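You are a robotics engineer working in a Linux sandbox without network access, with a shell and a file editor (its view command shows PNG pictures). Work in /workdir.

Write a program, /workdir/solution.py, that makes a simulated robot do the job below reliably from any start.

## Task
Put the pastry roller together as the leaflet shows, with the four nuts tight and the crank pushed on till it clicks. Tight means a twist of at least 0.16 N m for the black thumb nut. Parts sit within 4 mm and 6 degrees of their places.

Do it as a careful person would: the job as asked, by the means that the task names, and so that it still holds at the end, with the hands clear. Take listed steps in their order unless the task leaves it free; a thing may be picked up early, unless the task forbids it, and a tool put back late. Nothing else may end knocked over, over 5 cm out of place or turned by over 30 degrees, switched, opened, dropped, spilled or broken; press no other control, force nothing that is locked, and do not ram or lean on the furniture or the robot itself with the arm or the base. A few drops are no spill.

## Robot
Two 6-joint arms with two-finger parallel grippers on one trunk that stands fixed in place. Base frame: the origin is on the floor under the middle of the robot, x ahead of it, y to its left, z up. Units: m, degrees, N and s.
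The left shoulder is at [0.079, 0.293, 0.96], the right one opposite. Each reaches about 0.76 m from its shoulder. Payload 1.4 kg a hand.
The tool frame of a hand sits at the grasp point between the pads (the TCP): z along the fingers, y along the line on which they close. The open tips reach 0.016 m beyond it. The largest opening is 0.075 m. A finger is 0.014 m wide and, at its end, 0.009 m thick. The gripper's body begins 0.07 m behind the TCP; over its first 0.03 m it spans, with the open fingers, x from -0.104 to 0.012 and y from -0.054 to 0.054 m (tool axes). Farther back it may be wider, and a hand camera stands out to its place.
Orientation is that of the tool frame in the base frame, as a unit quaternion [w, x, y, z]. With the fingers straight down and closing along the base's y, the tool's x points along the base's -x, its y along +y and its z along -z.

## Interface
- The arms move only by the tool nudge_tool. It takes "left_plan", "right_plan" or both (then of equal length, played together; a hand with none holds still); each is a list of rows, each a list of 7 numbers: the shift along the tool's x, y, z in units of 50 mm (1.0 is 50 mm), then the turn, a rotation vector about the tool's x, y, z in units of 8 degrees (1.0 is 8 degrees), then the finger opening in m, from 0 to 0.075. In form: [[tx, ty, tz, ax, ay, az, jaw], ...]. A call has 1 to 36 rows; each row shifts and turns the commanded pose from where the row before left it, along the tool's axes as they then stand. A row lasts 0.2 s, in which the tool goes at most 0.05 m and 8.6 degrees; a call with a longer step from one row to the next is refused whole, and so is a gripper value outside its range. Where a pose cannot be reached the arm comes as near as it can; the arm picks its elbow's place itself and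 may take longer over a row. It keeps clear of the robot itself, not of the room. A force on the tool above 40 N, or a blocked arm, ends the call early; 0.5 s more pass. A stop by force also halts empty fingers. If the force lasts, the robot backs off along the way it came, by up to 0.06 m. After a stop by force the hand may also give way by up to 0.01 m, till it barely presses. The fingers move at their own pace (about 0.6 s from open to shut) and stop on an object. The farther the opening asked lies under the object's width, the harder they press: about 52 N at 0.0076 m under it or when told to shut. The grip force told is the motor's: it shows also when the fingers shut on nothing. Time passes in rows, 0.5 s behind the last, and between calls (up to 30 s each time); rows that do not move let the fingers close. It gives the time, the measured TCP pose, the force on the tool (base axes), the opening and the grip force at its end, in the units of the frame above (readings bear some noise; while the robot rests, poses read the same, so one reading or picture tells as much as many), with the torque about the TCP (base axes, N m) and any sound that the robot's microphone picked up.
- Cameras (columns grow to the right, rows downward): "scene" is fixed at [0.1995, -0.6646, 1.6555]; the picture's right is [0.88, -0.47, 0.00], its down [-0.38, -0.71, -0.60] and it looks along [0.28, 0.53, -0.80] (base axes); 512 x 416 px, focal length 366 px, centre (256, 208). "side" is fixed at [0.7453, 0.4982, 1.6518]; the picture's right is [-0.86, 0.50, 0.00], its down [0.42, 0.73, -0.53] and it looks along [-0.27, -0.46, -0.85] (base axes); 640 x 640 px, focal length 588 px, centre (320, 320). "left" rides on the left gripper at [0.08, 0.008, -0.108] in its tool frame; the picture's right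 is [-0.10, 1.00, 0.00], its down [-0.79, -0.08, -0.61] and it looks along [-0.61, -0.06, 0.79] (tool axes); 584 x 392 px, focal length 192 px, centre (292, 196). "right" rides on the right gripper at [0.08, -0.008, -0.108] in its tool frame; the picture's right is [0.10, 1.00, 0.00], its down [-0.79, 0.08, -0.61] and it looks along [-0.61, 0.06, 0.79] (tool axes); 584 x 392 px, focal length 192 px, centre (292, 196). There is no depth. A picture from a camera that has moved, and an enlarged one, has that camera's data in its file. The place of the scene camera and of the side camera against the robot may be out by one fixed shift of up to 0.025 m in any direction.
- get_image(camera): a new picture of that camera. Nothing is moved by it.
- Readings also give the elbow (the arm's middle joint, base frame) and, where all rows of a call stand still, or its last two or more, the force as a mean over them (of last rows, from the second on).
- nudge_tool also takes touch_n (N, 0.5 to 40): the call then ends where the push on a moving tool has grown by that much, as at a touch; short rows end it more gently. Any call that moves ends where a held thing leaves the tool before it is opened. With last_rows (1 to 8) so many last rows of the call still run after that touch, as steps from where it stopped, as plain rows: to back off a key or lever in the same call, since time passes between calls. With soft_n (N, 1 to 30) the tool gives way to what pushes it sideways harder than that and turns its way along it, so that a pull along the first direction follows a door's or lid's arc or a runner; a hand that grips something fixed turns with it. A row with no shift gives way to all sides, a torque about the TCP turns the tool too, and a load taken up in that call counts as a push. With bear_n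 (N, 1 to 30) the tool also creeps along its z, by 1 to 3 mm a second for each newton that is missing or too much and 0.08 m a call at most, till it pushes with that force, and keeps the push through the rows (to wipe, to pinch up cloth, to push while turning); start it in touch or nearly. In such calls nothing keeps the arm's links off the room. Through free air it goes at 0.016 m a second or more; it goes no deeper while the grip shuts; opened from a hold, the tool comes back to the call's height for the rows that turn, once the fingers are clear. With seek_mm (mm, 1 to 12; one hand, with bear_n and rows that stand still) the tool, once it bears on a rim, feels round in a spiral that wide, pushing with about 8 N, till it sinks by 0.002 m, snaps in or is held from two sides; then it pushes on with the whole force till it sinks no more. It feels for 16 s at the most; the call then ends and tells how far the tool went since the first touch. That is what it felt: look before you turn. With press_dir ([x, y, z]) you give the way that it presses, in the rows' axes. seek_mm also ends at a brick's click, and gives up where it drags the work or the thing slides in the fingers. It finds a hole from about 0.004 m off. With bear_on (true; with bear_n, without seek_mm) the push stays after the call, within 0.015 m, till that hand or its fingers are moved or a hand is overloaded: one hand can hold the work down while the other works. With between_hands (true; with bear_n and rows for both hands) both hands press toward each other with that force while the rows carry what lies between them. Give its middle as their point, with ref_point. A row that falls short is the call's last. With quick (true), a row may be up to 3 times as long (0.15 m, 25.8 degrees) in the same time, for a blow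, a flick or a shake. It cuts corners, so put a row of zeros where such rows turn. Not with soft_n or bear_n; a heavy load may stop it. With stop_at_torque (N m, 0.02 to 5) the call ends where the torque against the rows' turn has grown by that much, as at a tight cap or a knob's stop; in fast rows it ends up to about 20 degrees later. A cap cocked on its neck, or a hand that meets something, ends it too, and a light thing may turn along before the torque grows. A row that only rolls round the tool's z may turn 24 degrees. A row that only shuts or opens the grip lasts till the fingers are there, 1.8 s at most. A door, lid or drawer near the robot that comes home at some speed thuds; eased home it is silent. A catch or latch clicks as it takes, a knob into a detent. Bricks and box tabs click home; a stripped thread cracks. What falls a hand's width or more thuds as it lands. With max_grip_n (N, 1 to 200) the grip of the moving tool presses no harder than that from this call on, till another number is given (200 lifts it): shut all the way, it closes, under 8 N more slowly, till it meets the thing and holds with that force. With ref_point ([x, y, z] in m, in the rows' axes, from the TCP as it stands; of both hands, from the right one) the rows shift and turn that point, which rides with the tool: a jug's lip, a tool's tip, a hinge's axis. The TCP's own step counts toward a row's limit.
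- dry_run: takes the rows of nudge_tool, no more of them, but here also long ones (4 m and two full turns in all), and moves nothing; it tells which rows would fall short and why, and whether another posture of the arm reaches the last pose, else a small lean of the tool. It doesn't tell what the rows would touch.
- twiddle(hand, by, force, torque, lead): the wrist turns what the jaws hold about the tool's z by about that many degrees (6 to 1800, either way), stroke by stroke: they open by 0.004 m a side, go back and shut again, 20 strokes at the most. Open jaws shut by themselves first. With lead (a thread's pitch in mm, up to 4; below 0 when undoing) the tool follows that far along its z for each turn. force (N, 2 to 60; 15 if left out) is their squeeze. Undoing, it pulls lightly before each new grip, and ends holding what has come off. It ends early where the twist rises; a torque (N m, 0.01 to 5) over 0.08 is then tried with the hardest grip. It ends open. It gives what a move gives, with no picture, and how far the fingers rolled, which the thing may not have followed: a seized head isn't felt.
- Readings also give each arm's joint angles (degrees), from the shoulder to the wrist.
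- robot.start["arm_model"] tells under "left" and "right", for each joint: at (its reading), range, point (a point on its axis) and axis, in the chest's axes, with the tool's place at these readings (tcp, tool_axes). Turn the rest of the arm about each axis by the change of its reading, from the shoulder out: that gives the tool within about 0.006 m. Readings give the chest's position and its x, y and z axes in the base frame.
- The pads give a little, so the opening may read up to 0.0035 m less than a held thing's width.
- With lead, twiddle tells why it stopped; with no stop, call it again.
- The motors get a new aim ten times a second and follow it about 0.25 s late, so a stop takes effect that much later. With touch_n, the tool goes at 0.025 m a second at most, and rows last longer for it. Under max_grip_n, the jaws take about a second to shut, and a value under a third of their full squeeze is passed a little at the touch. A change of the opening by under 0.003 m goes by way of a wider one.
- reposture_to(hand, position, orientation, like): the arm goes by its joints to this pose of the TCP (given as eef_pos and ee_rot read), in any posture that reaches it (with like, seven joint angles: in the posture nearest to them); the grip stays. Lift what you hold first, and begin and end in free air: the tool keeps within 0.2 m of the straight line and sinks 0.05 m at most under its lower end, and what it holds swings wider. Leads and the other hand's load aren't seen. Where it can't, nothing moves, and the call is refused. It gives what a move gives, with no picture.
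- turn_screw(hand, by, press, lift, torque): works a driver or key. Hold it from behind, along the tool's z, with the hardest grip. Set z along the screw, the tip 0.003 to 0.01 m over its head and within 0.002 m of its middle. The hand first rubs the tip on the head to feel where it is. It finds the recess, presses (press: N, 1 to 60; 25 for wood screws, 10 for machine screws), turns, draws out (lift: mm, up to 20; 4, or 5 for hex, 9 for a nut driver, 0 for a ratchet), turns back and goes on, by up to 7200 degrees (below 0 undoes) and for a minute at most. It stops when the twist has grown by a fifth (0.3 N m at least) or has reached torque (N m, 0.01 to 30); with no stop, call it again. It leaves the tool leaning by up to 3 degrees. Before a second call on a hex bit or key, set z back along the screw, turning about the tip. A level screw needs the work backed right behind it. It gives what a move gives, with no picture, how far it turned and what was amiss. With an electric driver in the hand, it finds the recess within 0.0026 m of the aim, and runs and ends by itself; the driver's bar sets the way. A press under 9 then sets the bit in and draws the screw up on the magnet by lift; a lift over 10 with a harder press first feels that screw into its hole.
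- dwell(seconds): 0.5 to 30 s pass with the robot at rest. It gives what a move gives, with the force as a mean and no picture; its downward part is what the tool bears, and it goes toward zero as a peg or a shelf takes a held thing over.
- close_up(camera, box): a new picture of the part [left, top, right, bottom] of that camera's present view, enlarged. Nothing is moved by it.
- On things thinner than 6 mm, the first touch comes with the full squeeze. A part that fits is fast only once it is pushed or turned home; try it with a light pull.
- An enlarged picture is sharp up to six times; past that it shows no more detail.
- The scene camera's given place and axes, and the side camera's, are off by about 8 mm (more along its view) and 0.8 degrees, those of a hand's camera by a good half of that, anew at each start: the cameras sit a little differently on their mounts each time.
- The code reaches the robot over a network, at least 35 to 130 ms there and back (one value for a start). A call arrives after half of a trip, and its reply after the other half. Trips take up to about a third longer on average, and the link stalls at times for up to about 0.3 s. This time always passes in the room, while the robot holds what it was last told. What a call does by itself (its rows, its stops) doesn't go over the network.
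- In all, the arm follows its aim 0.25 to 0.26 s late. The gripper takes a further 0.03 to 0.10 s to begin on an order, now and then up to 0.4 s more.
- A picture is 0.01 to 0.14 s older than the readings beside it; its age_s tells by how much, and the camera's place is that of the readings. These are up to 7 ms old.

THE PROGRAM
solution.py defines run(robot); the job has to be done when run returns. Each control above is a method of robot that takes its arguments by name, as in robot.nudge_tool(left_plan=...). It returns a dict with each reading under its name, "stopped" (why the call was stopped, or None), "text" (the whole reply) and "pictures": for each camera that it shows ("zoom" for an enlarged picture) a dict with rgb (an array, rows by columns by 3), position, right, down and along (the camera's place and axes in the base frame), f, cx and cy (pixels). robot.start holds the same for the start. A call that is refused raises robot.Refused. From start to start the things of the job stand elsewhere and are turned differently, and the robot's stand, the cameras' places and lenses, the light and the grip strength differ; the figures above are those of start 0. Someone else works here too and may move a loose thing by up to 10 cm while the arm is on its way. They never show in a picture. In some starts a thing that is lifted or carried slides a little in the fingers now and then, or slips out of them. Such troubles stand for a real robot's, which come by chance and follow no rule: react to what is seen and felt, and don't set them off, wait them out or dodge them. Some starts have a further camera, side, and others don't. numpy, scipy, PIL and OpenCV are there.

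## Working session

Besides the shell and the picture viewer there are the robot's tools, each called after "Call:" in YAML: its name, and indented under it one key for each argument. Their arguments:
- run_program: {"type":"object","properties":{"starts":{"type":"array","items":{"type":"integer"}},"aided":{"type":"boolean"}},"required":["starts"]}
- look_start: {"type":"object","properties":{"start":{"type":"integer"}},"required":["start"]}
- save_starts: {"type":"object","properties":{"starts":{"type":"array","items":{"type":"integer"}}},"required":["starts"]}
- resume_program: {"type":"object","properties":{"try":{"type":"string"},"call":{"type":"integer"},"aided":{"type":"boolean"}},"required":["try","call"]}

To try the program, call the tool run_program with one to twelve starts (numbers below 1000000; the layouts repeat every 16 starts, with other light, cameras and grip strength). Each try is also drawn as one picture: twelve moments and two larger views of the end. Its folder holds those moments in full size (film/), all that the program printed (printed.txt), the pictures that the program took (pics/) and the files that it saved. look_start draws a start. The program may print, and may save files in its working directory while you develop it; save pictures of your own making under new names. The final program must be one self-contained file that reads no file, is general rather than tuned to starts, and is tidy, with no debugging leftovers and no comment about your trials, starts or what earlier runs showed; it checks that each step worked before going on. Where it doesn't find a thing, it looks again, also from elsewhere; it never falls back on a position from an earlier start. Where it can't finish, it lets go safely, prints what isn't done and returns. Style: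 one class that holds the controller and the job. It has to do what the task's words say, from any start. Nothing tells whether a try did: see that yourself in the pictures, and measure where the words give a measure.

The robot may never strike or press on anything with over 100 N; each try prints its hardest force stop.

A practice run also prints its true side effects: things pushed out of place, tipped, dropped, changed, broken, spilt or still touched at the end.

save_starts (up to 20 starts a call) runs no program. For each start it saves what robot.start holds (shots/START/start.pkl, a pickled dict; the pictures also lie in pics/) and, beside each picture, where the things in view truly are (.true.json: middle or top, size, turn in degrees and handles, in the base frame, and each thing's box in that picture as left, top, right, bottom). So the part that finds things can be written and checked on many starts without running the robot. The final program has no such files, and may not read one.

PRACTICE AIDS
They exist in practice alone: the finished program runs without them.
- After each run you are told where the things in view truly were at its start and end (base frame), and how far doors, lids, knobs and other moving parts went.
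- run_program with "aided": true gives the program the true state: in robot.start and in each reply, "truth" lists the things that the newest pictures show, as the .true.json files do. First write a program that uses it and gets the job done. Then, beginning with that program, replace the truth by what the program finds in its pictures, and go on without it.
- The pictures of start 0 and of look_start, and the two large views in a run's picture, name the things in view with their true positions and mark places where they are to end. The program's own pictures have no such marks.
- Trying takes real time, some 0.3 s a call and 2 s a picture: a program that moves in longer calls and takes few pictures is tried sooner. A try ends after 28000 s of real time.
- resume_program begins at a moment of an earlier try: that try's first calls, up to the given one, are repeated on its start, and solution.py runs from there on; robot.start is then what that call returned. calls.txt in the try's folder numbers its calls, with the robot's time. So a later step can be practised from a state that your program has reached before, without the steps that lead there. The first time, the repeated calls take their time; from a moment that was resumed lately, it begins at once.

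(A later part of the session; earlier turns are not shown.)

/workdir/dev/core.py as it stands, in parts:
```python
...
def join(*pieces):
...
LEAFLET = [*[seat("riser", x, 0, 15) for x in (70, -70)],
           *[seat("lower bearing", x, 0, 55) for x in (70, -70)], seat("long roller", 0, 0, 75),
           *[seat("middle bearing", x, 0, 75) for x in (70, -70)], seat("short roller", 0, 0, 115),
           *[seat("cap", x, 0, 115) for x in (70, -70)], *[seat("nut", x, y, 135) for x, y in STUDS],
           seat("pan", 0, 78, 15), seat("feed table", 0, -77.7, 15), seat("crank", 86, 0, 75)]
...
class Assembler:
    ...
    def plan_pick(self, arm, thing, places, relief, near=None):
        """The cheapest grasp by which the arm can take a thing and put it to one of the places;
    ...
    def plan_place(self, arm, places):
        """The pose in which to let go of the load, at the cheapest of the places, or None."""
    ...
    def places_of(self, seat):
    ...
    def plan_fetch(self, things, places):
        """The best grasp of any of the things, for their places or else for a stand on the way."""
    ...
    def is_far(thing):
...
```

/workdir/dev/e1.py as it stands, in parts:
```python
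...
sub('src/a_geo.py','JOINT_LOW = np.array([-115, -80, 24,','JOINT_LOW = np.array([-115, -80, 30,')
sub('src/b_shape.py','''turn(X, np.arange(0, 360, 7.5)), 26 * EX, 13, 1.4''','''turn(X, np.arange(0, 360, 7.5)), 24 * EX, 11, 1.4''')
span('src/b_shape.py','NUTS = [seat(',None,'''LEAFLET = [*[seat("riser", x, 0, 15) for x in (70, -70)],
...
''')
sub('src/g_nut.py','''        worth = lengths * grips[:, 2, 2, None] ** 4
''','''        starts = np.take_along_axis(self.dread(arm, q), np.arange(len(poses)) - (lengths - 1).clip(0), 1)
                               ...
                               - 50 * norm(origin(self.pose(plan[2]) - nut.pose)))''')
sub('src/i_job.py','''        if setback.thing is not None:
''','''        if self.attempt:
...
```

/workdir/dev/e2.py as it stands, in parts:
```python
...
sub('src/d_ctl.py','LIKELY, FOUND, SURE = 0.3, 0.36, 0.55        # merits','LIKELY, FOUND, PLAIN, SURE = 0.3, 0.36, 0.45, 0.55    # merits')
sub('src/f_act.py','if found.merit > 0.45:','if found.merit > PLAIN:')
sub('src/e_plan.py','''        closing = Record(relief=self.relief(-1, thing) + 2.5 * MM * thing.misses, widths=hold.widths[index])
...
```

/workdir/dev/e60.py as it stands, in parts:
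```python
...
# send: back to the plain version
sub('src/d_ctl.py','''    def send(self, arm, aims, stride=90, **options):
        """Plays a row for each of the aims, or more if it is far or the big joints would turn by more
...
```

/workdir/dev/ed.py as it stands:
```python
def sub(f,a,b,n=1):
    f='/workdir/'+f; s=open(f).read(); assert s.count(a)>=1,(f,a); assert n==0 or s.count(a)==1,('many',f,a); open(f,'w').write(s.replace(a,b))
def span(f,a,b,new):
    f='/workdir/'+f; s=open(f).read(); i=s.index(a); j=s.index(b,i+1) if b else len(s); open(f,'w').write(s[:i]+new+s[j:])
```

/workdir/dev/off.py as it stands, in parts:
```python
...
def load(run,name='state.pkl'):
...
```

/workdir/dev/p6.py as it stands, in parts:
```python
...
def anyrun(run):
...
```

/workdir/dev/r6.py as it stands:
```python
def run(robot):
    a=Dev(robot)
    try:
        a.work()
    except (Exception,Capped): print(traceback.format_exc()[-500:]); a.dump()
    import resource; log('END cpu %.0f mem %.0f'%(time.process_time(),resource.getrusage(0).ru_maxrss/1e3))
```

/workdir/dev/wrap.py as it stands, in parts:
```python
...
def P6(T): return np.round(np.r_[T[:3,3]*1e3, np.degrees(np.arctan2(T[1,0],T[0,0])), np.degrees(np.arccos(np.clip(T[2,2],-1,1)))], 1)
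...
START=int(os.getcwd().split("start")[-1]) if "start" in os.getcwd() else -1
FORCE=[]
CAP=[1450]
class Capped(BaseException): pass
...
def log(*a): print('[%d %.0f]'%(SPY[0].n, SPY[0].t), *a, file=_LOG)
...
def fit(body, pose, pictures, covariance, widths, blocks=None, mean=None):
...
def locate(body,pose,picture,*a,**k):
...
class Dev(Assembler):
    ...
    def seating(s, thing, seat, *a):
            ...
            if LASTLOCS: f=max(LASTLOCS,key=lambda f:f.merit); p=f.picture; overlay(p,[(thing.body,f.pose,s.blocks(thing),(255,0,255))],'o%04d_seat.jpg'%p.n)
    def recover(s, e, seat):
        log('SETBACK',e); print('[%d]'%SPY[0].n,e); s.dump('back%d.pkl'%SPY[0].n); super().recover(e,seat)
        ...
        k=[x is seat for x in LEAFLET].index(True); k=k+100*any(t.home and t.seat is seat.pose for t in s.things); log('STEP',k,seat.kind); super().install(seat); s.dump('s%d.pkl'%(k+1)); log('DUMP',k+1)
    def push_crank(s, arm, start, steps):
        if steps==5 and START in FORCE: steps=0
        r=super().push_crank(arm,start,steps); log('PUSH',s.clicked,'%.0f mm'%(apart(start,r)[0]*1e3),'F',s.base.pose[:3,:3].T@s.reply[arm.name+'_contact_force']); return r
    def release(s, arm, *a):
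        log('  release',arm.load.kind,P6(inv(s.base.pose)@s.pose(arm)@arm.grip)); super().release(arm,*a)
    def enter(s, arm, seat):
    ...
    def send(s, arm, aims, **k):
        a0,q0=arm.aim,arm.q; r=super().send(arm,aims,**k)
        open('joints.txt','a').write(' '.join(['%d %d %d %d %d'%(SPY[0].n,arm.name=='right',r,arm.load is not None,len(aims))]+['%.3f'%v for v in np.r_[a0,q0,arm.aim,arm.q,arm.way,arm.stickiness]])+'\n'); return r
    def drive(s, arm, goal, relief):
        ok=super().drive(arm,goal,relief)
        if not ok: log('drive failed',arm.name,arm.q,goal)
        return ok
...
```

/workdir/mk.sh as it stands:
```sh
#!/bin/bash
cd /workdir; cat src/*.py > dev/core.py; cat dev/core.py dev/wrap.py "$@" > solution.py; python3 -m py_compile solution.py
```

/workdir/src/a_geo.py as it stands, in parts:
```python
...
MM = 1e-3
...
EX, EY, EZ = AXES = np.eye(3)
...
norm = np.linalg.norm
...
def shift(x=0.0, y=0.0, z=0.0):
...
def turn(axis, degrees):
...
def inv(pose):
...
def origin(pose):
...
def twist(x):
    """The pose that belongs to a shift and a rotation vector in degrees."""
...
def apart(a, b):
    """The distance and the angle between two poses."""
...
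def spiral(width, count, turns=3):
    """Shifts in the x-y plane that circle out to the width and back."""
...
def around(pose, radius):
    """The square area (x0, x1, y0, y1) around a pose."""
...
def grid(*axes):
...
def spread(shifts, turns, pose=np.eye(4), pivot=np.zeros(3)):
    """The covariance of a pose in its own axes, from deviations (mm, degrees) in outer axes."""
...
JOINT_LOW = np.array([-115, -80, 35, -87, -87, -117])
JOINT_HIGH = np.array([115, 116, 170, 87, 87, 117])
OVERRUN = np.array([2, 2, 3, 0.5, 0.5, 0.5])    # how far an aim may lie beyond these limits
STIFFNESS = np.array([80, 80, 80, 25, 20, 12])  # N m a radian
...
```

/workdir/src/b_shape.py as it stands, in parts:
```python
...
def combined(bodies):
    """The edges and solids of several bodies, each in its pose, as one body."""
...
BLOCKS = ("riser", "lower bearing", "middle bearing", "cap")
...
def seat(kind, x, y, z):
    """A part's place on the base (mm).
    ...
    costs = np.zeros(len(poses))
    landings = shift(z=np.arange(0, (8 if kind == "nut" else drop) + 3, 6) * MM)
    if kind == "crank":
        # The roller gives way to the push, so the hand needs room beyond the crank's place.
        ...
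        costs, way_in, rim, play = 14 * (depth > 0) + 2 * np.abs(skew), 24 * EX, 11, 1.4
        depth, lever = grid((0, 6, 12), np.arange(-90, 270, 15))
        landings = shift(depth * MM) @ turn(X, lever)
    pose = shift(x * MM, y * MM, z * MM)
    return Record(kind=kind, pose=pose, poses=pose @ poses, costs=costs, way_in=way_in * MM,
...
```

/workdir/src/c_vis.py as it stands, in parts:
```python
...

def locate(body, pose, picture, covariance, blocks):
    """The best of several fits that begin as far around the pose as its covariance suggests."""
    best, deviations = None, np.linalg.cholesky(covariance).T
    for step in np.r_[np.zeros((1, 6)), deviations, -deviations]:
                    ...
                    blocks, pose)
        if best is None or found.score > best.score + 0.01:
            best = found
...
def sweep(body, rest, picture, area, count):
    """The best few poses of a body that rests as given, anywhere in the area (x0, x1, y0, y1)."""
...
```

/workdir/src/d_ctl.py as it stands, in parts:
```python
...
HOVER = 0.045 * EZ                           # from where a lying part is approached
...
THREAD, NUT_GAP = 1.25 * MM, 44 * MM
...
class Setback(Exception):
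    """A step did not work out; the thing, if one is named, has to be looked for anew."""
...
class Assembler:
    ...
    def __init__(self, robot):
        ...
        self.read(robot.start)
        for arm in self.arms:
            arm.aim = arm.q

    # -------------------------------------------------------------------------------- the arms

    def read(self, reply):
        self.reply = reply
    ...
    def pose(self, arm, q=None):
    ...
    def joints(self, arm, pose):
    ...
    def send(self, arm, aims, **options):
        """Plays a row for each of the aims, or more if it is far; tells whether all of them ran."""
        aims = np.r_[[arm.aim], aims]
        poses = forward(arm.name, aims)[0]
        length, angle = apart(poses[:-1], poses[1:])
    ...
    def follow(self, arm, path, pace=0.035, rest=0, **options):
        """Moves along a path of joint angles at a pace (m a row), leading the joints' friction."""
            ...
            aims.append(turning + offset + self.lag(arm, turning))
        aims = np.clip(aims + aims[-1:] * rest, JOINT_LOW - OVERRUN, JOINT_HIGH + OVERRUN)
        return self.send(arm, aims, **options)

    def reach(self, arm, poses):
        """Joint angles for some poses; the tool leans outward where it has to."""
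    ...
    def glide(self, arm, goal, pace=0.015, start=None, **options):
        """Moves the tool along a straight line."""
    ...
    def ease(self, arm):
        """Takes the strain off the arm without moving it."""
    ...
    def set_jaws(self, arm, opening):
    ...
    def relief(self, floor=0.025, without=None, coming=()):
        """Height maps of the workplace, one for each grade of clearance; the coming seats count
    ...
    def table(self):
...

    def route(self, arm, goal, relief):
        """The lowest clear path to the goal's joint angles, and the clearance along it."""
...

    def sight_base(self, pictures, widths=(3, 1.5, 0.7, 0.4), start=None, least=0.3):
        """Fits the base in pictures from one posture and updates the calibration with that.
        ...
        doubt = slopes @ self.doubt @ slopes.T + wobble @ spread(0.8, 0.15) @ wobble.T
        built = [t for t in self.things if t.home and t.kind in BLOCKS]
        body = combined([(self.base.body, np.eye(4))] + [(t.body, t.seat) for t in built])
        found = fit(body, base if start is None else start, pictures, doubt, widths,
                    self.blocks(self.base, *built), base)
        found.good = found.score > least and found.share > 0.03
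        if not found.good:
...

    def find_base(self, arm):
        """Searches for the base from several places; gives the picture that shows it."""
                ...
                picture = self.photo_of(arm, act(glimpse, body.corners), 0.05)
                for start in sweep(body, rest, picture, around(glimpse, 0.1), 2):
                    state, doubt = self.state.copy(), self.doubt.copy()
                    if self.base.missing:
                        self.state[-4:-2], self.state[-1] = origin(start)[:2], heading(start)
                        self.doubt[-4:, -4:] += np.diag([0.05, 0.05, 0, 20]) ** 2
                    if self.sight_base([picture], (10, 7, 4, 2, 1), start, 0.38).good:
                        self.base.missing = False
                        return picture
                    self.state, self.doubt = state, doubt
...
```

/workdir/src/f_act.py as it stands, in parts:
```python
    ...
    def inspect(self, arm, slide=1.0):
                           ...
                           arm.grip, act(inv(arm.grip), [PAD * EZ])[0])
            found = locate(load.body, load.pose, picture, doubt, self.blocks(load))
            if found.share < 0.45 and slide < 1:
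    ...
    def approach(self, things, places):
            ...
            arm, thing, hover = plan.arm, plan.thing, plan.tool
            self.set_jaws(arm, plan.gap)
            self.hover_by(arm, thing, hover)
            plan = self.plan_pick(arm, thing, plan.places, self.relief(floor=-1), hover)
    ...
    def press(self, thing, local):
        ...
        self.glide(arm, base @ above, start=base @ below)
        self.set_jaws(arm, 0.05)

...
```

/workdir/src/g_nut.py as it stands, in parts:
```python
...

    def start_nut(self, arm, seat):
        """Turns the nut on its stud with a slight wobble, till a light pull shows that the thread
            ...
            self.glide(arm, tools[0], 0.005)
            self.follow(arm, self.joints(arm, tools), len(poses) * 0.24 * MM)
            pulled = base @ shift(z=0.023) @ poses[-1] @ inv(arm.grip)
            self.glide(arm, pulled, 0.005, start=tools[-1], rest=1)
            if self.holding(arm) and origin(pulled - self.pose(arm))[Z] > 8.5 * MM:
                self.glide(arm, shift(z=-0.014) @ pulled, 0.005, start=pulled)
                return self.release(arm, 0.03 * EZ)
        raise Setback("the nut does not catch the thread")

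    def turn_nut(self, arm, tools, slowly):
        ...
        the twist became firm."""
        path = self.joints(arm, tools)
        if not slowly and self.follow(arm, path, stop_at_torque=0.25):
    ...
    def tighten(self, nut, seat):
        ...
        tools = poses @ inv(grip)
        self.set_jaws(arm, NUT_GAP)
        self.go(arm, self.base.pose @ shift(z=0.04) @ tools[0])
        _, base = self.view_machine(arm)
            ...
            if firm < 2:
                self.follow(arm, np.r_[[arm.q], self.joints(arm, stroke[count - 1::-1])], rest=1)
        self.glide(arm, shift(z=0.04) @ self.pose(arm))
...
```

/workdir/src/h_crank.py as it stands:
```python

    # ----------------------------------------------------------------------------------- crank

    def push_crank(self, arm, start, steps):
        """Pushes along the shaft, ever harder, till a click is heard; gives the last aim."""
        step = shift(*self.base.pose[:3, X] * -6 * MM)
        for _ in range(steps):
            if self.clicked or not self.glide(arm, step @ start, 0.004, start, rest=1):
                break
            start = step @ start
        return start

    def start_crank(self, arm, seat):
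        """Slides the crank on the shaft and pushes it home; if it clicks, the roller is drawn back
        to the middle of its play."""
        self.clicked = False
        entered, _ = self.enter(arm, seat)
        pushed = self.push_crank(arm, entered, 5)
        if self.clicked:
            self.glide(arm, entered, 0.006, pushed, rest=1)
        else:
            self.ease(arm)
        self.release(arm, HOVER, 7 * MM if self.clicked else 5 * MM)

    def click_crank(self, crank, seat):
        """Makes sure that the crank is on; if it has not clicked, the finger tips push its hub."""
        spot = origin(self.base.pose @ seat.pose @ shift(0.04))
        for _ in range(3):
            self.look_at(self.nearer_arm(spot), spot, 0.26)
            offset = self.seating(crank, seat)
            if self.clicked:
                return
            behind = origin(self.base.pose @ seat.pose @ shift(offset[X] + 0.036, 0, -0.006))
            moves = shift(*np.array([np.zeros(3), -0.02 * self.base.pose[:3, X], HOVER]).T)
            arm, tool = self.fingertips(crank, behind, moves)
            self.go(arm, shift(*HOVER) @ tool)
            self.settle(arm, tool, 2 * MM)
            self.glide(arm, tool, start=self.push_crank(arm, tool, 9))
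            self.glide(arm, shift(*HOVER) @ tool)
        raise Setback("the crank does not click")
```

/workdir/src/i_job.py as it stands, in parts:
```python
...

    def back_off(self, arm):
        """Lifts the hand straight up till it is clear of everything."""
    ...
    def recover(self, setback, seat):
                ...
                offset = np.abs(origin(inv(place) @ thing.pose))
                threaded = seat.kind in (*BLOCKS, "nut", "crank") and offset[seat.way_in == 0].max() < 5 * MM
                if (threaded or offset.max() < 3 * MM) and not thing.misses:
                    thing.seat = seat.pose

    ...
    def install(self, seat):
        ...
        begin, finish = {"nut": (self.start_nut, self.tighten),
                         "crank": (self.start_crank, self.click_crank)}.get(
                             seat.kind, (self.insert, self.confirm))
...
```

```bash
cd /workdir && cat > dev/e61.py <<'E'
import sys; sys.path.insert(0,'dev')
from ed import *
# A: open the jaws only where there is room
sub('src/d_ctl.py','''    def route(self, arm, goal, relief):''','''    def back_off(self, arm, gap=0.0):
        """Lifts the hand straight up till it is clear of everything, also when opened to the gap."""
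        for _ in range(5):
            if self.clearance(arm, self.relief(), arm.q, max(arm.gap, gap), self.load_skin(arm)) > 1:
                break
            self.glide(arm, shift(z=0.03) @ self.pose(arm))

    def open_freely(self, arm, gap):
        if gap > arm.gap + 3 * MM:
            self.back_off(arm, gap)
        self.set_jaws(arm, gap)

    def route(self, arm, goal, relief):''')
span('src/i_job.py','    def back_off(self, arm):','    def recover(','')
sub('src/f_act.py','''            self.set_jaws(arm, plan.gap)
            self.hover_by(''','''            self.open_freely(arm, plan.gap)
            self.hover_by(''')
sub('src/f_act.py','self.set_jaws(arm, 0.05)','self.open_freely(arm, 0.05)',0)
sub('src/g_nut.py','''        self.set_jaws(arm, NUT_GAP)
        self.go(''','''        self.open_freely(arm, NUT_GAP)
        self.go(''')
sub('src/i_job.py','''        if self.base.missing:
            self.find_base(self.nearer_arm(origin(self.base.pose)))
        for arm in self.arms:
            if arm.load is not None:
                self.set_down(arm, self.places_of(seat))
''','''        for arm in self.arms:
            if arm.load is not None:
                self.set_down(arm, self.places_of(seat))
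        if self.base.missing:
            self.find_base(self.nearer_arm(origin(self.base.pose)))
''')
sub('src/d_ctl.py','''        built = [t for t in self.things if t.home and t.kind in BLOCKS]
        body = combined([(self.base.body, np.eye(4))] + [(t.body, t.seat) for t in built])
        found = fit(body, base if start is None else start, pictures, doubt, widths,
                    self.blocks(self.base, *built), base)
''','''        body, blocks = self.machine()
        found = fit(body, base if start is None else start, pictures, doubt, widths, blocks, base)
''')
sub('src/d_ctl.py','''    def sight_base(self, pictures''','''    def machine(self):
        """The base and the blocks on it as one body, and the solids that may hide it."""
        built = [t for t in self.things if t.home and t.kind in BLOCKS]
        return (combined([(self.base.body, np.eye(4))] + [(t.body, t.seat) for t in built]),
                self.blocks(self.base, *built))

    def sight_base(self, pictures''')
sub('src/d_ctl.py','''    def find_base(self, arm):''','''    def base_guesses(self, picture, glimpse):
        """Yields poses that the base may have near a glimpse of it, bare or built on."""
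        yield from sweep(self.base.body, shift(z=self.table()), picture, around(glimpse, 0.1), 2)
        if self.things:
            body, (x, y, yaw) = self.machine()[0], grid(*[np.linspace(-0.04, 0.04, 5)] * 2, (-12, 0, 12))
            doubt = spread(np.array([30, 30, 3]), np.array([1, 1, 10]))
            yield max((fit(body, start, [picture], doubt, (14, 10, 7, 4, 2))
                       for start in glimpse @ shift(x, y) @ turn(Z, yaw)), key=lambda f: f.score).pose

    def find_base(self, arm):''')
sub('src/d_ctl.py','for start in sweep(body, rest, picture, around(glimpse, 0.1), 2):','for start in self.base_guesses(picture, glimpse):')
# B
sub('src/g_nut.py','self.follow(arm, self.joints(arm, tools), len(poses)','self.follow(arm, self.reach(arm, tools), len(poses)')
sub('src/g_nut.py','path = self.joints(arm, tools)','path = self.reach(arm, tools)')
sub('src/g_nut.py','self.joints(arm, stroke[count - 1::-1])','self.reach(arm, stroke[count - 1::-1])')
sub('src/g_nut.py','''            pulled = base @ shift(z=0.023) @ poses[-1] @ inv(arm.grip)
            self.glide(arm, pulled, 0.005, start=tools[-1], rest=1)
            if self.holding(arm) and origin(pulled - self.pose(arm))[Z] > 8.5 * MM:
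                self.glide(arm, shift(z=-0.014) @ pulled, 0.005, start=pulled)
                return self.release(arm, 0.03 * EZ)
''','''            if self.thread_holds(arm, tools[-1]):
                return self.release(arm, 0.03 * EZ)
''')
sub('src/g_nut.py','''    def start_nut(self, arm, seat):''','''    def thread_holds(self, arm, start):
        """Pulls lightly at a nut whose aim lies a little below the stud's tip; if the hand stays
        behind in an odd place, it pulls once more from there."""
        pulled, pull = shift(z=0.021) @ start, 0.014 * EZ
        self.glide(arm, pulled, 0.005, start, rest=1)
        lag = origin(pulled - self.pose(arm))
        if lag[Z] > 8.5 * MM and norm(lag - pull) > 5 * MM:
            self.ease(arm)
            pulled = shift(*pull) @ self.pose(arm)
            self.glide(arm, pulled, 0.005, rest=1)
        caught = self.holding(arm) and origin(pulled - self.pose(arm))[Z] > 8.5 * MM
        if caught:
            self.glide(arm, shift(*-pull) @ pulled, 0.005, pulled)
        return caught

    def start_nut(self, arm, seat):''')
# D
open('src/h_crank.py','w').write('''
    # ----------------------------------------------------------------------------------- crank

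    def push_crank(self, arm):
        """Bears on the hub straight along the shaft, ever harder and with a slight wobble, till a
        click is heard or the machine gives way; then takes the push back."""
        aim, tool, axis = arm.aim, self.pose(arm), self.base.pose[:3, X]
        hub = tool @ arm.grip
        slopes = (origin(self.pose(arm, arm.q + 0.01 * np.eye(6)) @ arm.grip) - origin(hub)) / 0.01
        newton = np.degrees(np.degrees(slopes @ -axis) / STIFFNESS)
        tilts = np.c_[np.zeros((9, 4)), origin(spiral(2.0, 9, turns=1))[:, :2]]
        wobble = self.joints(arm, hub @ twist(tilts) @ inv(arm.grip)) - self.joints(arm, tool)
        for force in range(0, 21, 3):
            if self.clicked or origin(hub - self.pose(arm) @ arm.grip) @ axis > 0.018:
                break
            forces = np.linspace(force, force + 9, 9).clip(None, force + 3)[:, None]
            if not self.send(arm, aim + forces * newton + wobble * (force > 0)):
                return
        self.send(arm, np.linspace(arm.aim, aim, 5))

    def start_crank(self, arm, seat):
        """Slides the crank on the shaft and pushes it home. A loose crank would fall, so it is only
        let go if it has clicked or does not come off again."""
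        self.clicked = False
        for _ in range(2):
            entered, _ = self.enter(arm, seat)
            self.push_crank(arm)
            if not self.clicked:
                clear = shift(*self.base.pose[:3, :3] @ seat.way_in) @ entered
                self.glide(arm, clear, 0.006, entered, rest=1)
                if apart(self.pose(arm), clear)[0] < 0.012:
                    continue
                self.ease(arm)
            return self.release(arm, HOVER, 7 * MM)
        raise Setback("the crank does not click")

    def confirm_crank(self, crank, seat):
        spot = origin(self.base.pose @ seat.pose @ shift(0.04))
        self.look_at(self.nearer_arm(spot), spot, 0.26)
        if self.seating(crank, seat)[X] > 2.5 * MM and not self.clicked:
            raise Setback("the crank is not home", crank)
''')
sub('src/i_job.py','self.click_crank','self.confirm_crank')
sub('src/i_job.py','''                threaded = seat.kind in (*BLOCKS, "nut", "crank") and offset[seat.way_in == 0].max() < 5 * MM
                if (threaded or offset.max() < 3 * MM) and not thing.misses:
''','''                threaded = seat.kind in (*BLOCKS, "nut") and offset[:Z].max() < 5 * MM
                there = self.clicked if seat.kind == "crank" else threaded or offset.max() < 3 * MM
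                if there and not thing.misses:
''')
sub('src/b_shape.py','''    landings = shift(z=np.arange(0, (8 if kind == "nut" else drop) + 3, 6) * MM)
''','''    landings = shift(z=np.arange(0, (8 if kind == "nut" else drop * (kind in BLOCKS)) + 3, 6) * MM)
''')
sub('src/b_shape.py','''        depth, lever = grid((0, 6, 12), np.arange(-90, 270, 15))
        landings = shift(depth * MM) @ turn(X, lever)
''','''        landings = turn(X, np.arange(-90, 270, 15))
''')
# E
sub('src/c_vis.py','''def locate(body, pose, picture, covariance, blocks):
    """The best of several fits that begin as far around the pose as its covariance suggests."""
''','''def locate(body, pose, picture, covariance, blocks, trust=0.01):
    """The best of several fits that begin as far around the pose as its covariance suggests; a
    later one has to score higher by the trust."""
''')
sub('src/c_vis.py','best.score + 0.01:','best.score + trust:')
sub('src/f_act.py','found = locate(load.body, load.pose, picture, doubt, self.blocks(load))','found = locate(load.body, load.pose, picture, doubt, self.blocks(load),\n                           0.1 if slide < 1 else 0.01)')
sub('dev/wrap.py','''    def push_crank(s, arm, start, steps):
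        if steps==5 and START in FORCE: steps=0
        r=super().push_crank(arm,start,steps); log('PUSH',s.clicked,'%.0f mm'%(apart(start,r)[0]*1e3),'F',s.base.pose[:3,:3].T@s.reply[arm.name+'_contact_force']); return r
''','''    def push_crank(s, arm):
        s.pushing=True
        try: super().push_crank(arm)
        finally: s.pushing=False
''')
sub('dev/wrap.py','''        a0,q0=arm.aim,arm.q; r=super().send(arm,aims,**k)
''','''        a0,q0=arm.aim,arm.q; r=super().send(arm,aims,**k)
        if getattr(s,'pushing',0):
            H=inv(s.seen)@s.pose(arm)@arm.grip; F=np.array(s.reply[arm.name+'_contact_force']); M=np.array(s.reply[arm.name+'_torque'])+np.cross(origin(s.pose(arm)-s.pose(arm)@arm.grip),F)
            log('  PUSH',s.clicked,'hub',H[:3,3]*1e3,'axis',np.degrees(H[1:3,0]),'F',s.seen[:3,:3].T@F,'M',s.seen[:3,:3].T@M,'gap %.1f'%(arm.gap*1e3))
''')
sub('dev/wrap.py','CAP=[1450]','CAP=[1300]')
E
python3 dev/e61.py && ./mk.sh dev/r6.py && export OMP_NUM_THREADS=1 && (python3 dev/d24.py 0 1 2 3 4 5 6 7 > /tmp/a.txt 2>&1 &  python3 dev/d24.py 8 9 10 11 12 13 14 15 > /tmp/b.txt 2>&1; wait); cat /tmp/a.txt /tmp/b.txt
```

```text
0 19s  R13/s0/t28/w20 R5/s0/t2/w51 x 82 skew 0 lever -15 toolz [-0.   -0.26 -0.97] toolx [-0.   -0.97  0.26] q [  8.   7. 145.  24. -15. 101.] lee 16.3 robust 1919
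1 11s  R12/s0/t5/w20 R9/s0/t5/w51 x 82 skew 0 lever -15 toolz [ 0.   -0.13 -0.99] toolx [-0.   -0.99  0.13] q [14. 69. 38. 83. -3. 14.] lee 2.5 robust 1718
2 4s  R15/s0/t19/w51 x 82 skew -0 lever -30 toolz [ 0.   -0.13 -0.99] toolx [-0.   -0.99  0.13] q [10. 68. 42. 77.  1. -3.] lee 6.6 robust 909
3 4s  R7/s0/t12/w51 x 82 skew -0 lever -30 toolz [ 0.   -0.26 -0.97] toolx [-0.   -0.97  0.26] q [ 2. 47. 86. 62. -1.  2.] lee 25.2 robust 2020
4 4s  R13/s0/t20/w51 x 82 skew 0 lever -30 toolz [ 0.   -0.13 -0.99] toolx [-0.   -0.99  0.13] q [ 7. 56. 67. 68. -3. 13.] lee 18.6 robust 1919
5 10s  R9/s0/t13/w20 R6/s0/t5/w51 x 82 skew 0 lever -15 toolz [ 0.   -0.13 -0.99] toolx [-0.   -0.99  0.13] q [ 2. 62. 50. 76. -1.  4.] lee 11.1 robust 2020
6 10s  R12/s0/t13/w20 R8/s0/t2/w51 x 82 skew -0 lever -8 toolz [ 0.   -0.13 -0.99] toolx [-0.   -0.99  0.13] q [ 9. 66. 41. 79. -1.  7.] lee 6.2 robust 1719
7 4s  R6/s0/t3/w51 x 82 skew -0 lever -8 toolz [-0.   -0.13 -0.99] toolx [-0.   -0.99  0.13] q [ 7. 38. 92. 55.  2.  2.] lee 32.1 robust 1920
8 15s  R26/s0/t12/w20 L13/s0/t17/w51 x 82 skew 0 lever -8 toolz [-0.   -0.38 -0.92] toolx [-0.   -0.92  0.38] q [-71.  49.  78.  45. -22. 115.] lee 2.4 robust 2020
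9 19s  R18/s0/t3/w20 L8/s0/t17/w51 x 82 skew -0 lever 0 toolz [-0.   -0.26 -0.97] toolx [-0.   -0.97  0.26] q [-69.  49.  74.  52. -12. 106.] lee 10.6 robust 2020
10 11s  R15/s0/t4/w20 R12/s0/t17/w51 x 82 skew -0 lever 15 toolz [-0. -0. -1.] toolx [-0. -1.  0.] q [ 9. 60. 46. 69.  0. 25.] lee 8.9 robust 2020
11 12s  R16/s0/t3/w20 R12/s0/t17/w51 x 82 skew 0 lever 53 toolz [-0.    0.61 -0.79] toolx [-0.   -0.79 -0.61] q [37. 30. 99. 18. 17. 25.] lee 35.4 robust 1820
12 7s  R14/s0/t20/w51 x 82 skew -0 lever -30 toolz [ 0.   -0.13 -0.99] toolx [-0.   -0.99  0.13] q [  65.   40.   94.   46.    9. -107.] lee 9.6 robust 511
13 5s  R13/s0/t20/w51 x 82 skew 0 lever -38 toolz [ 0.   -0.26 -0.97] toolx [-0.   -0.97  0.26] q [ 36.  63.  56.  63.  15. -79.] lee 14.1 robust 1919
14 4s  R6/s0/t14/w51 x 82 skew -0 lever -30 toolz [ 0.   -0.26 -0.97] toolx [-0.   -0.97  0.26] q [-3. 51. 77. 65. -0. -4.] lee 22.4 robust 2020
15 19s  R11/s0/t13/w20 R4/s0/t9/w51 x 82 skew -0 lever 0 toolz [-0.   -0.13 -0.99] toolx [-0.   -0.99  0.13] q [-12.   0. 144.  34.  -8.  81.] lee 25.8 robust 2020
```

```bash
cd /workdir && cat > dev/e62.py <<'E'
import sys; sys.path.insert(0,'dev')
from ed import *
sub('src/d_ctl.py','''        aims = np.clip(aims + aims[-1:] * rest, JOINT_LOW - OVERRUN, JOINT_HIGH + OVERRUN)
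        return self.send(arm, aims, **options)
''','''        return self.send(arm, aims + aims[-1:] * rest, **options)
''')
sub('src/d_ctl.py','''        aims = np.r_[[arm.aim], aims]
''','''        aims = np.r_[[arm.aim], np.clip(aims, JOINT_LOW - OVERRUN, JOINT_HIGH + OVERRUN)]
''')
sub('src/h_crank.py','''        wobble = self.joints(arm, hub @ twist(tilts) @ inv(arm.grip)) - self.joints(arm, tool)
''','''        wobble = self.reach(arm, hub @ twist(tilts) @ inv(arm.grip))
''')
sub('src/h_crank.py','wobble * (force > 0)','(wobble - wobble[0]) * (force > 0)')
sub('src/h_crank.py','''        aim, tool, axis = arm.aim, self.pose(arm), self.base.pose[:3, X]
        hub = tool @ arm.grip
''','''        aim, hub, axis = arm.aim, self.pose(arm) @ arm.grip, self.base.pose[:3, X]
''')
E
python3 dev/e62.py && ./mk.sh dev/r6.py; cat dev/d2.py
```

```text
import sys; sys.path.insert(0,'dev')
from p6 import *
def chain_plan(s,things,st):
    places=s.places_of(st); txt=''; t0=time.time()
    for _ in range(5):
        p=s.plan_fetch(things,places)
        if not np.isfinite(p.cost): return txt+' NOPLAN drag %s'%(s.plan_drag(things[0])*1e3)+' %.0fs'%(time.time()-t0)
        a=p.arm; a.load,a.grip,a.width=p.thing,p.grip,p.width; things=[p.thing]
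        txt+=' %s%.0f/s%.0f/t%.0f/w%.0f'%(a.name[0].upper(),p.cost,p.skew,np.degrees(np.arccos(-p.tool[2,2])),p.width*1e3)
        G=s.plan_place(a,places)
        if G is not None: a.load=None; return txt+' ok %.0fs'%(time.time()-t0)
        G=s.plan_place(a,p.places); a.load=None
        if G is None: return txt+' NOSTAND'
        p.thing.pose=G; p.thing.regrasps+=1; txt+='>%d'%resting(p.thing)[1]
    return txt+' TOOMANY'
if __name__=='__main__':
    for run,pk,k in (('043_start34','back576.pkl',13),('043_start41','back276.pkl',6)):
        s=load(run,pk); st=LEAFLET[k]; things=s.loose(st.kind)
        print(run,[ (t.kind,P6(t.pose)) for t in things],chain_plan(s,things,st))
```

```bash
cd /workdir && cat > dev/d32.py <<'E'
import sys; sys.path.insert(0,'dev')
from d17 import *
import re
for k in map(int,sys.argv[1:]):
    s=anyrun(RUNS[k]); out=[]
    for st in LEAFLET[:16]:
        things=s.loose(st.kind); places=s.places_of(st); txt=''
        for _ in range(5):
            p=s.plan_fetch(things,places)
            if not np.isfinite(p.cost): txt+='NOPLAN'; break
            a=p.arm; a.load,a.grip,a.width=p.thing,p.grip,p.width; things=[p.thing]
            txt+='%s%.0f'%(a.name[0].upper(),p.cost)
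            G=s.plan_place(a,places)
            if G is not None: a.load=None; break
            G=s.plan_place(a,p.places); a.load=None
            if G is None: txt+='NOSTAND'; break
            p.thing.pose=G; p.thing.regrasps+=1
        t=things[0]; t.seat=st.pose; t.pose=s.base.pose@st.pose; out.append(txt)
    print(k,' '.join(out),flush=True)
E
export OMP_NUM_THREADS=1; (timeout 500 python3 dev/d32.py 0 1 2 3 4 5 6 7 > /tmp/a.txt 2>&1 &  timeout 500 python3 dev/d32.py 8 9 10 11 12 13 14 15 > /tmp/b.txt 2>&1; wait); cat /tmp/a.txt /tmp/b.txt
```

```text
0 L11 R15 L9 L24R8 R24L7 L6 R20 R20R10 L10 L18R9 R8 L8 R9 L10R6 R3 R4
1 L12 L10 R13 L6 R7 L9 L9 R2 L16 L22 R4 L10 L7 L5 L19 R3
2 R12 L11 R13 L8 R2 R3 L6 R0 R12 L19 R4 R9 L9 L10R3 R4 R4
3 R8 L10 R14 L7 R8 R7 L4 R3 R5 L7 R12 L13 L10 L16 R3 R3
4 R12 L10 R7 L8 R7 L14 L4 R1 L12R5 L24 R10 L12 L9 L10 R5 R15
5 L14R9 R25 R15 L12 R10 L8R3 L7 R2 R9 L11 R3 R3 L10 L9 R15 R9
6 L16R8 L10 R7 L8 R6 L8R5 L22 R1 R15 L19 R8 L14 L9 L10 R13 R4
7 R8 R9 R8 L7 R7 R12 L4 R2 R7 L11 R3 R4 L6 L6 R3 R3
8 R8 R13 R4 R5 R1 R11 R15 R0 L8R5 L10R5 R3 R3 R4 R10 R4 R3
9 R8 L13R8 R4 R5 R1 R2 L7R2 R0 R7 R9 R3 R3 R13 R18 R3 R3
10 R10 L12 L15 L11 R7 R4 L7 R3 L15 L11 R6 L8R3 L14 L23R9 R11 R3
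11 L10 L10 L6 L19 R3 L4 L7 R4 L12 L14 L7 L5 L3 L3 R16L9 L15
12 L8 L12R8 L4 R19 R2 L2 R5 R0 L7 L10 L3 L3 L6 L13 R16 R3
13 L12 L15 R4 R5 R1 R8 L8 R0 R10 R20 R7 R12 L11 L8R3 R3 R3
14 R11 L11R8 R8 L11 R4 R12 L13 R0 R10 L15R6 R3 R3 L10 L8 R3 R8
15 R10 R11 L11 NOPLAN R8R3 L9 L7R3 R10 R16 R18 R3 R3 R4 L8R3 R11 R3
```

```bash
cd /workdir && cat > dev/d33.py <<'E'
import sys; sys.path.insert(0,'dev')
from d17 import *
import core
s=anyrun(RUNS[15]); print(RUNS[15],P6(s.base.pose))
st=LEAFLET[3]; places=s.places_of(st); relief=s.relief(-1)
for low in (30,33,35):
  core.JOINT_LOW[2]=low
  for t in s.loose('lower bearing'):
    print(low,P6(t.pose),s.is_far(t),[ '%.1f'%s.plan_pick(a,t,places,relief).cost for a in s.arms],'%.1f'%s.plan_fetch([t],places).cost)
E
export OMP_NUM_THREADS=1; python3 dev/d33.py; grep -h "PICK lower\|DRAG" runs/051_start95/log.txt
```

```text
043_start63 [ 395.3 -236.9  738.2  175.1    0. ]
30 [511.9 158.1 742.5  69.8   0.4] False ['inf', '21.4'] 9.9
30 [697.   72.  738.9 175.8   2.1] True ['inf', 'inf'] inf
33 [511.9 158.1 742.5  69.8   0.4] False ['inf', '21.4'] 10.1
33 [697.   72.  738.9 175.8   2.1] True ['inf', 'inf'] inf
35 [511.9 158.1 742.5  69.8   0.4] False ['inf', '21.4'] 9.7
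35 [697.   72.  738.9 175.8   2.1] True ['inf', 'inf'] inf
[112 245] PICK lower bearing left cost 12.5 skew 0 gap 42 tool [481.7 164.8 764.9 159.8 142.3] grip [ 0.  33.5 22.6]
[149 284] DRAG lower bearing [698.9  78.3 737.1 177.6   2.3]
[165 356] PICK lower bearing left cost 31.5 skew 45 gap 71 tool [666.7  74.2 765.  141.6 135.2] grip [  0.  -21.6  25.4]
[178 389] DRAG lower bearing [ 669.6   98.5  737.6 -174.7    2.6]
[195 456] PICK lower bearing left cost 34.1 skew 38 gap 59 tool [656.5 138.1 765.4 120.  142. ] grip [ -0.  -33.5  26.1]
[247 587] DRAG lower bearing [668.9 116.  738.4  37.    1.2]
[263 665] PICK lower bearing left cost 30.3 skew 0 gap 34 tool [624.2 150.9 762.7 127.7 143.4] grip [ 0.  33.5 22.6]
[271 700] PICK lower bearing left cost 29.6 skew 15 gap 48 tool [631.7 138.7 762.4 143.  150.7] grip [ 0.  18.5 23.3]
[276 718] DRAG lower bearing [644.  125.5 738.8  38.4   1. ]
[293 798] PICK lower bearing left cost 34.0 skew 45 gap 71 tool [660.4 120.9 761.2 173.7 135. ] grip [ 0.  20.4 21.9]
[297 809] DRAG lower bearing [676.  109.9 739.3  39.8   1.1]
[314 875] PICK lower bearing left cost 34.0 skew 30 gap 57 tool [627.3 141.9 763.3 159.1 150.7] grip [ 0.  32.5 23.3]
[319 892] DRAG lower bearing [649.5 119.3 739.6  39.7   1.2]
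[336 965] PICK lower bearing left cost 36.7 skew 30 gap 57 tool [667.  118.  761.7 158.8 142.9] grip [ 0.  19.5 22.6]
[339 976] DRAG lower bearing [681.1 105.6 738.9  39.5   1. ]
[356 1046] PICK lower bearing left cost 38.6 skew 45 gap 71 tool [661.5 105.9 761.3 158.8 135.1] grip [ 0.  20.4 21.9]
[375 1089] PICK lower bearing right cost 5.0 skew 0 gap 42 tool [474.9 -80.2 763.8 179.3 171.8] grip [ 0.   1.2 24.4]
```

```bash
cd /workdir && dev/L 051_start95 140 375 "base left|base right|sight (cap|riser|middle|nut|short|long|pan|feed|crank)" | cut -c1-170 | head -120; grep "thing " runs/051_start95/log.txt | awk '$5+0>0 || 1' | cut -c1-80
```

```text
[141 273] glide True off [-1.1 2.3 -5.6 0.1 0.6 -0.4] F [-2.8, 2.1, -2.8]
[142 274] settle 4 [6.5 -0.6 1.9 0.3 0.9 -0.4] -> [-1.2 0.1 -1. 0.2 -0. -0.2]
[143 275] ENTER True aim [70. -0. 138. -180. 0.] at [69.4 4.8 142.8 179.8 1.1] F [2.47 -3.22 -0.98]
[144 277] ENTER True aim [70.4 -2.4 138. -180. 0. ] at [69.6 1. 141. 179.8 0.7] F [0.56 0.54 -1.1 ]
[145 278] ENTER True aim [70.4 -2.4 133. -180. 0. ] at [69.7 0.8 137.5 179.8 0.7] F [-0.41 1.37 -1.41]
[145 278] glide True off [0.3 -3. 4.2 -0.3 -0.5 0.4] F [0.3, -1.4, -1.4]
[146 281] glide True off [-0.1 -2.3 4.9 -0.1 -0.5 0.4] F [-0.2, 0.0, -2.0]
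[146 281] release lower bearing [70.5 3.4 61. 179.6 0.8]
[148 284] glide True off [2.1 -3.9 10.9 -0.6 -1.8 0.8] F [-0.6, 0.3, -2.0]
[149 284] SEATED lower bearing [-0.5 -0.6 0.6 -1.1 -0.5 0.1] merits [0.69 0.73 0.4 0.46 0.47 0.29]
[149 284] DUMP 3
[149 284] STEP 3 lower bearing
[149 284] DRAG lower bearing [698.9 78.3 737.1 177.6 2.3]
[150 304] shut 0.4
[152 308] sight lower bearing pic 152 merit 0.70 score 0.70 share 1.00 moved [1.9 6.4 3.1 0.5 -1.1 -0.2] 
[154 310] settle 1 [0. 4.5 -4.7 0.1 -0.1 -0. ] -> [0.7 -0. 0.5 -0.1 0.5 0.1]
[162 329] search lower bearing 3 [669.5 101.1 738.5 8.2 1.6] 0.70
[162 329] REFIND lower bearing [654.2 114.3 740. 177.4 1.1] -> [669.9 101.2 738. 7.9 2.7] 
[165 356] sight lower bearing pic 165 merit 0.71 score 0.71 share 1.00 moved [-1.8 -2.6 1.8 0.2 1.5 -0.1] 
[165 356] PICK lower bearing left cost 31.5 skew 45 gap 71 tool [666.7 74.2 765. 141.6 135.2] grip [0. -21.6 25.4]
[167 367] settle 2 [-12. 4.9 -10.4 -1.3 -1. 0.7] -> [-0.4 0.5 1.2 -0. -0.1 0.2]
[169 369] settle 1 [1.5 0.3 -0.5 0.2 0.3 -0.1] -> [2.6 -0.7 0.8 -0.1 0.5 -0.2]
[169 369] settle 0 [2.6 -0.7 0.8 -0.1 0.5 -0.2] -> [2.6 -0.7 0.8 -0.1 0.5 -0.2]
[170 370] shut 38.6
[172 374] SETBACK the fingers did not close on the lower bearing
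[178 389] search lower bearing 3 [668.4 98.7 739.5 -174.2 1.8] 0.69
[178 389] REFIND lower bearing [668.4 98.4 739.7 7.8 1.2] -> [669.6 98.5 737.6 -174.7 2.6] 
[178 389] STEP 3 lower bearing
[178 389] DRAG lower bearing [669.6 98.5 737.6 -174.7 2.6]
[179 403] shut 0.2
[181 405] sight lower bearing pic 181 merit 0.65 score 0.65 share 1.00 moved [1.4 0.3 2. -0. -1.1 -0.3] 
[184 409] settle 2 [-2.3 0.8 -3.7 -0.2 0.8 0. ] -> [2.5 0.7 0.1 -0.1 -0. 0. ]
[192 426] search lower bearing 3 [663. 110.5 738.9 -173.1 1.8] 0.69
[192 426] REFIND lower bearing [653.2 124. 739.6 -175. 1.5] -> [662.5 112.3 741.9 -172.9 2.4] 
[195 456] sight lower bearing pic 195 merit 0.69 score 0.69 share 1.00 moved [-0.4 5.8 -2.7 0.2 -2. -0.8] 
[195 456] PICK lower bearing left cost 34.1 skew 38 gap 59 tool [656.5 138.1 765.4 120. 142. ] grip [-0. -33.5 26.1]
[196 466] glide True off [-2.7 1.1 -5.1 0.4 0.5 -0.4] F [3.5, -1.3, 0.1]
[197 467] settle 2 [-5.2 7.2 -13.7 3.9 -0.1 -4. ] -> [-2.4 0.9 -2.1 -0.2 -0.2 0.4]
[199 469] settle 1 [0.8 -1.2 1. 0.1 0.2 0.2] -> [-1.5 3.1 -1.4 -0.4 -0.4 0.1]
[200 470] settle 1 [-1.5 3.1 -1.4 -0.4 -0.4 0.1] -> [0.7 -1.4 1.4 0.1 0.1 0.1]
[201 472] shut 21.4
[202 473] glide True off [-9.5 2.6 -14.2 1.5 2.2 -0.7] F [0.3, -0.5, -0.5]
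[203 473] inspect lower bearing pic 203 merit 0.35 score 0.44 share 0.99 gap 23.5 moved [1.6 -1.7 9.5 -0.9 -4.8 -0.8] FAILED
[203 473] SETBACK the lower bearing does not sit in the hand as it should
[204 475] STOPPED nudge_tool stopped in row 1 (left hand): the held thing left the tool; the commanded pose is now the measured one
[204 475] glide False off [5.7 -1.1 -17.7 -1.2 -1.4 0.6] F [1.1, 0.1, 0.4]
[206 484] release lower bearing [20.3 -311.1 6.2 34.6 0.1]
[209 487] sight lower bearing pic 209 merit 0.01 score 0.02 share 1.00 moved [-1.4 4.9 0.8 0.9 0.4 -0.8] FAILED
[215 500] search lower bearing 3
[240 542] search lower bearing 12 [668.9 118. 735.3 37.5 2.5] 0.61 [665.7 131.8 760.1 111.3 91.5] 0.49 [610.6 -247.8 772.8 -19.3 87.5] 0.33
[247 587] search lower bearing 3 [671.1 114.6 733.7 37. 4.6] 0.68
[247 587] REFIND lower bearing [400. 75. 745.4 -150. 0. ] -> [668.9 116. 738.4 37. 1.2] 
[247 587] STEP 3 lower bearing
[247 587] DRAG lower bearing [668.9 116. 738.4 37. 1.2]
[248 610] shut 0.0
[250 612] sight lower bearing pic 250 merit 0.76 score 0.76 share 1.00 moved [-0.7 -0.3 1.2 0.1 -0.7 0. ] 
[251 615] glide True off [-3.5 0.1 -5. -0.9 0.1 0.4] F [-3.5, 0.8, -0.2]
[252 616] settle 1 [0.8 2.8 -1.9 -0.9 0.1 0.4] -> [-0.4 -1.1 -0.9 0.1 -0. -0. ]
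[260 634] search lower bearing 3 [644.8 126.7 738. 38.4 1.2] 0.69
[260 634] REFIND lower bearing [642.6 130.4 739.6 37. 1.8] -> [644.5 128.8 739.6 38.2 2.1] 
[263 665] sight lower bearing pic 263 merit 0.66 score 0.66 share 1.00 moved [-2. -3.2 0. 0.9 1.5 -0.1] 
[263 665] PICK lower bearing left cost 30.3 skew 0 gap 34 tool [624.2 150.9 762.7 127.7 143.4] grip [0. 33.5 22.6]
[265 678] settle 1 [-7.4 3.2 -14.5 -1.6 -1.3 1. ] -> [-2.4 1.8 -3.5 -0.2 -0.4 0. ]
[266 679] glide True off [21.9 -4.5 31.3 -3. -4.4 2.3] F [-1.7, 2.0, 6.4]
[267 680] glide True off [-20.8 1.7 -25.8 2.9 4. -1.9] F [-0.7, 0.1, -0.5]
[267 680] SETBACK the fingers did not get to the lower bearing
[268 682] glide True off [-4. -0. -9.2 0.7 1. -0.4] F [-0.9, 0.6, -0.3]
[268 682] STEP 3 lower bearing
[271 700] sight lower bearing pic 271 merit 0.72 score 0.72 share 1.00 moved [-0.5 0.9 -0.7 -0.1 -0.1 0.2] 
[271 700] PICK lower bearing left cost 29.6 skew 15 gap 48 tool [631.7 138.7 762.4 143. 150.7] grip [0. 18.5 23.3]
[272 713] glide True off [4.2 -0.2 9.1 -0.4 -0.7 0.1] F [-1.4, 0.8, 0.1]
[273 714] glide True off [-2.4 0.2 -5.8 0.2 0.4 -0. ] F [-3.4, 1.5, 0.7]
[274 715] glide True off [4.9 -1.5 9.9 -0.5 -1. 0.2] F [2.0, 0.0, -0.7]
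[274 715] settle 3 [-5.3 1.6 -10. 0.4 0.1 0.2] -> [-9.1 1.8 -6.3 -0.5 -1. 0.2]
[275 716] glide True off [11. -4.1 16.9 -1.2 -3.1 0.6] F [-4.4, 0.7, 6.0]
[276 718] glide True off [-13. 3.7 -16.7 1.2 3.2 -0.6] F [-4.8, 0.9, -0.6]
[276 718] SETBACK the fingers did not get to the lower bearing
[276 718] STEP 3 lower bearing
[276 718] DRAG lower bearing [644. 125.5 738.8 38.4 1. ]
[277 744] shut 0.0
[279 746] sight lower bearing pic 279 merit 0.55 score 0.56 share 1.00 moved [2.2 -0.1 2.3 -0.9 -0.5 -0.4] 
[282 750] settle 2 [-8. -1.1 -4.6 0.2 -0.5 -0.1] -> [4. 0.8 0.1 -0.1 0.5 0.1]
[290 767] search lower bearing 3 [677.8 108.3 733.7 39.7 5.3] 0.67
[290 767] REFIND lower bearing [660.7 100.7 741.2 38. 1.3] -> [675.9 111.6 738.3 39.7 2.3] 
[293 798] sight lower bearing pic 293 merit 0.64 score 0.64 share 1.00 moved [-1.1 -1.4 1. 0.5 1.1 0.1] 
[293 798] PICK lower bearing left cost 34.0 skew 45 gap 71 tool [660.4 120.9 761.2 173.7 135. ] grip [0. 20.4 21.9]
[294 805] settle 1 [-9.1 2.9 -10.1 -0.8 -0.4 0.9] -> [2.8 -1.3 0.4 0. 0.2 0.1]
[295 806] glide True off [11.2 -1.8 18.5 0.3 -3.1 -0.6] F [-3.0, 1.6, 2.0]
[296 808] glide True off [-9.7 3.4 -18.6 -0.4 3. 0.6] F [-2.4, 1.2, -0.2]
[296 808] SETBACK the fingers did not get to the lower bearing
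[297 809] STEP 3 lower bearing
[297 809] DRAG lower bearing [676. 109.9 739.3 39.8 1.1]
[298 824] shut 0.0
[300 826] sight lower bearing pic 300 merit 0.62 score 0.63 share 1.00 moved [-1. 0.7 0.1 0.1 0.2 0.1] 
[301 829] glide True off [-3.1 0.7 -5.9 -0.2 0.6 0.1] F [-0.6, 1.6, 0.4]
[302 830] glide True off [3.1 -1.3 3.9 0.2 -0.4 -0.2] F [-4.1, 2.4, 0.7]
[303 830] settle 2 [2.6 1.2 -1.5 -0.2 0.6 0.1] -> [-3.3 -1.1 -0.9 0. -0.3 -0.1]
[311 847] search lower bearing 3 [651.4 119.3 734.6 39.8 4.8] 0.67
[311 847] REFIND lower bearing [648.7 124.7 739.4 39.9 1. ] -> [648.7 122.3 741.1 40. 1. ] 
[314 875] sight lower bearing pic 314 merit 0.70 score 0.70 share 1.00 moved [-1.4 -2.8 -1.5 0.7 -0. -0.3] 
[314 875] PICK lower bearing left cost 34.0 skew 30 gap 57 tool [627.3 141.9 763.3 159.1 150.7] grip [0. 32.5 23.3]
[316 889] glide True off [-4.5 0.6 -3.1 0.4 0.7 0.1] F [-1.3, 0.7, 1.0]
[317 889] settle 2 [-7.2 4. -14. 7.2 -1. 13. ] -> [-2.3 0.5 -1.4 -0.1 -0.1 -0. ]
[318 891] glide True off [9.3 -2.7 16.7 -0.4 -2.7 0. ] F [0.2, 0.9, 4.1]
[319 892] glide True off [-8.6 2.9 -17.6 0.1 2.5 -0. ] F [-0.8, -0.6, -1.1]
[319 892] SETBACK the fingers did not get to the lower bearing
[319 892] STEP 3 lower bearing
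[319 892] DRAG lower bearing [649.5 119.3 739.6 39.7 1.2]
[320 914] shut 0.0
[322 916] sight lower bearing pic 322 merit 0.59 score 0.59 share 1.00 moved [1.4 0.4 2.3 -1.1 -0.4 -0.4] 
[325 920] settle 2 [-5.2 -1.4 -5.5 -0.1 -0. -0.3] -> [1.7 -1. 0.8 0. -0.1 0.2]
[333 940] search lower bearing 3 [682.9 102.1 733.4 39.4 5.5] 0.67
[333 940] REFIND lower bearing [671.5 99.2 741.9 39.3 1.4] -> [680.6 104.8 739.7 39.6 2. ] 
[336 965] sight lower bearing pic 336 merit 0.67 score 0.67 share 1.00 moved [0.9 0.3 -0.8 0.4 1.1 -0.1] 
[336 965] PICK lower bearing left cost 36.7 skew 30 gap 57 tool [667. 118. 761.7 158.8 142.9] grip [0. 19.5 22.6]
[337 974] settle 1 [-6.2 -2.8 -9.3 -1.2 -0.3 0.7] -> [0.7 0.1 1.2 0. 0.1 -0.2]
[338 975] glide True off [6.8 -0.8 10.2 0. -2. 0.3] F [0.4, -0.6, 1.4]
[339 976] glide True off [-7.3 1.8 -6.1 0.2 1.8 -0.3] F [4.2, -1.6, -0.8]
[339 976] SETBACK the fingers did not get to the lower bearing
[339 976] STEP 3 lower bearing
[62 150] thing base [ 399.6 -236.5  736.   175.7    0. ] 0.00 0.00
[62 150] thing cap [564.5  47.4 740.4   1.8   1.6] 0.69 0.00
[62 150] thing cap [ 608.5 -119.9  736.6    3.5    1.6] 0.62 0.00
[62 150] thing lower bearing [514.8 161.4 740.2  70.5   0.6] 0.67 0.00
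[62 150] thing lower bearing [698.9  78.3 737.1 177.6   2.3] 0.56 0.00
[62 150] thing riser [484.   29.7 740.7 110.6   1.4] 0.60 0.00
[62 150] thing riser [312.8 305.2 736.2 167.7   0.3] 0.53 0.00
[62 150] thing pan [ 656.6 -242.1  736.9  119.5    1.6] 0.66 0.00
[62 150] thing middle bearing [533.7 216.3 740.5  90.    0.7] 0.60 0.00
[62 150] thing middle bearing [636.1 229.4 736.5  33.8   1. ] 0.58 0.00
[62 150] thing long roller [ 337.3 -514.9  762.7  -90.1    1.2] 0.62 0.60
[62 150] thing short roller [ 414.4 -516.   763.6  -89.9    1. ] 0.61 0.03
[62 150] thing crank [ 504.2 -559.6  752.4  -90.     2.3] 0.62 0.00
[62 150] thing nut [328.5  51.9 740.   -0.    0.1] 0.64 0.00
[62 150] thing nut [392.1 -70.8 736.1   0.    0.2] 0.63 0.00
[62 150] thing nut [333.2 138.3 740.   -0.    0. ] 0.61 0.00
[62 150] thing nut [476.5 306.8 736.1  -0.    0.1] 0.58 0.00
[62 150] thing feed table [ 545.3 -453.2  740.6  128.7    0.5] 0.61 0.00
[62 150] thing tray [432.4 126.5 736.    0.3   0. ] 0.00 0.00
[62 150] thing tray [ 460.7 -515.5  736.    -0.7    0. ] 0.00 0.00
[62 150] thing cradle [ 337.3 -514.9  762.7  -90.1    1.2] 0.00 0.00
[62 150] thing cradle [ 414.4 -516.   763.6  -89.9    1. ] 0.00 0.00
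[204 475]    STOPPED nudge_tool stopped in row 1 (left hand): the held thing lef
```

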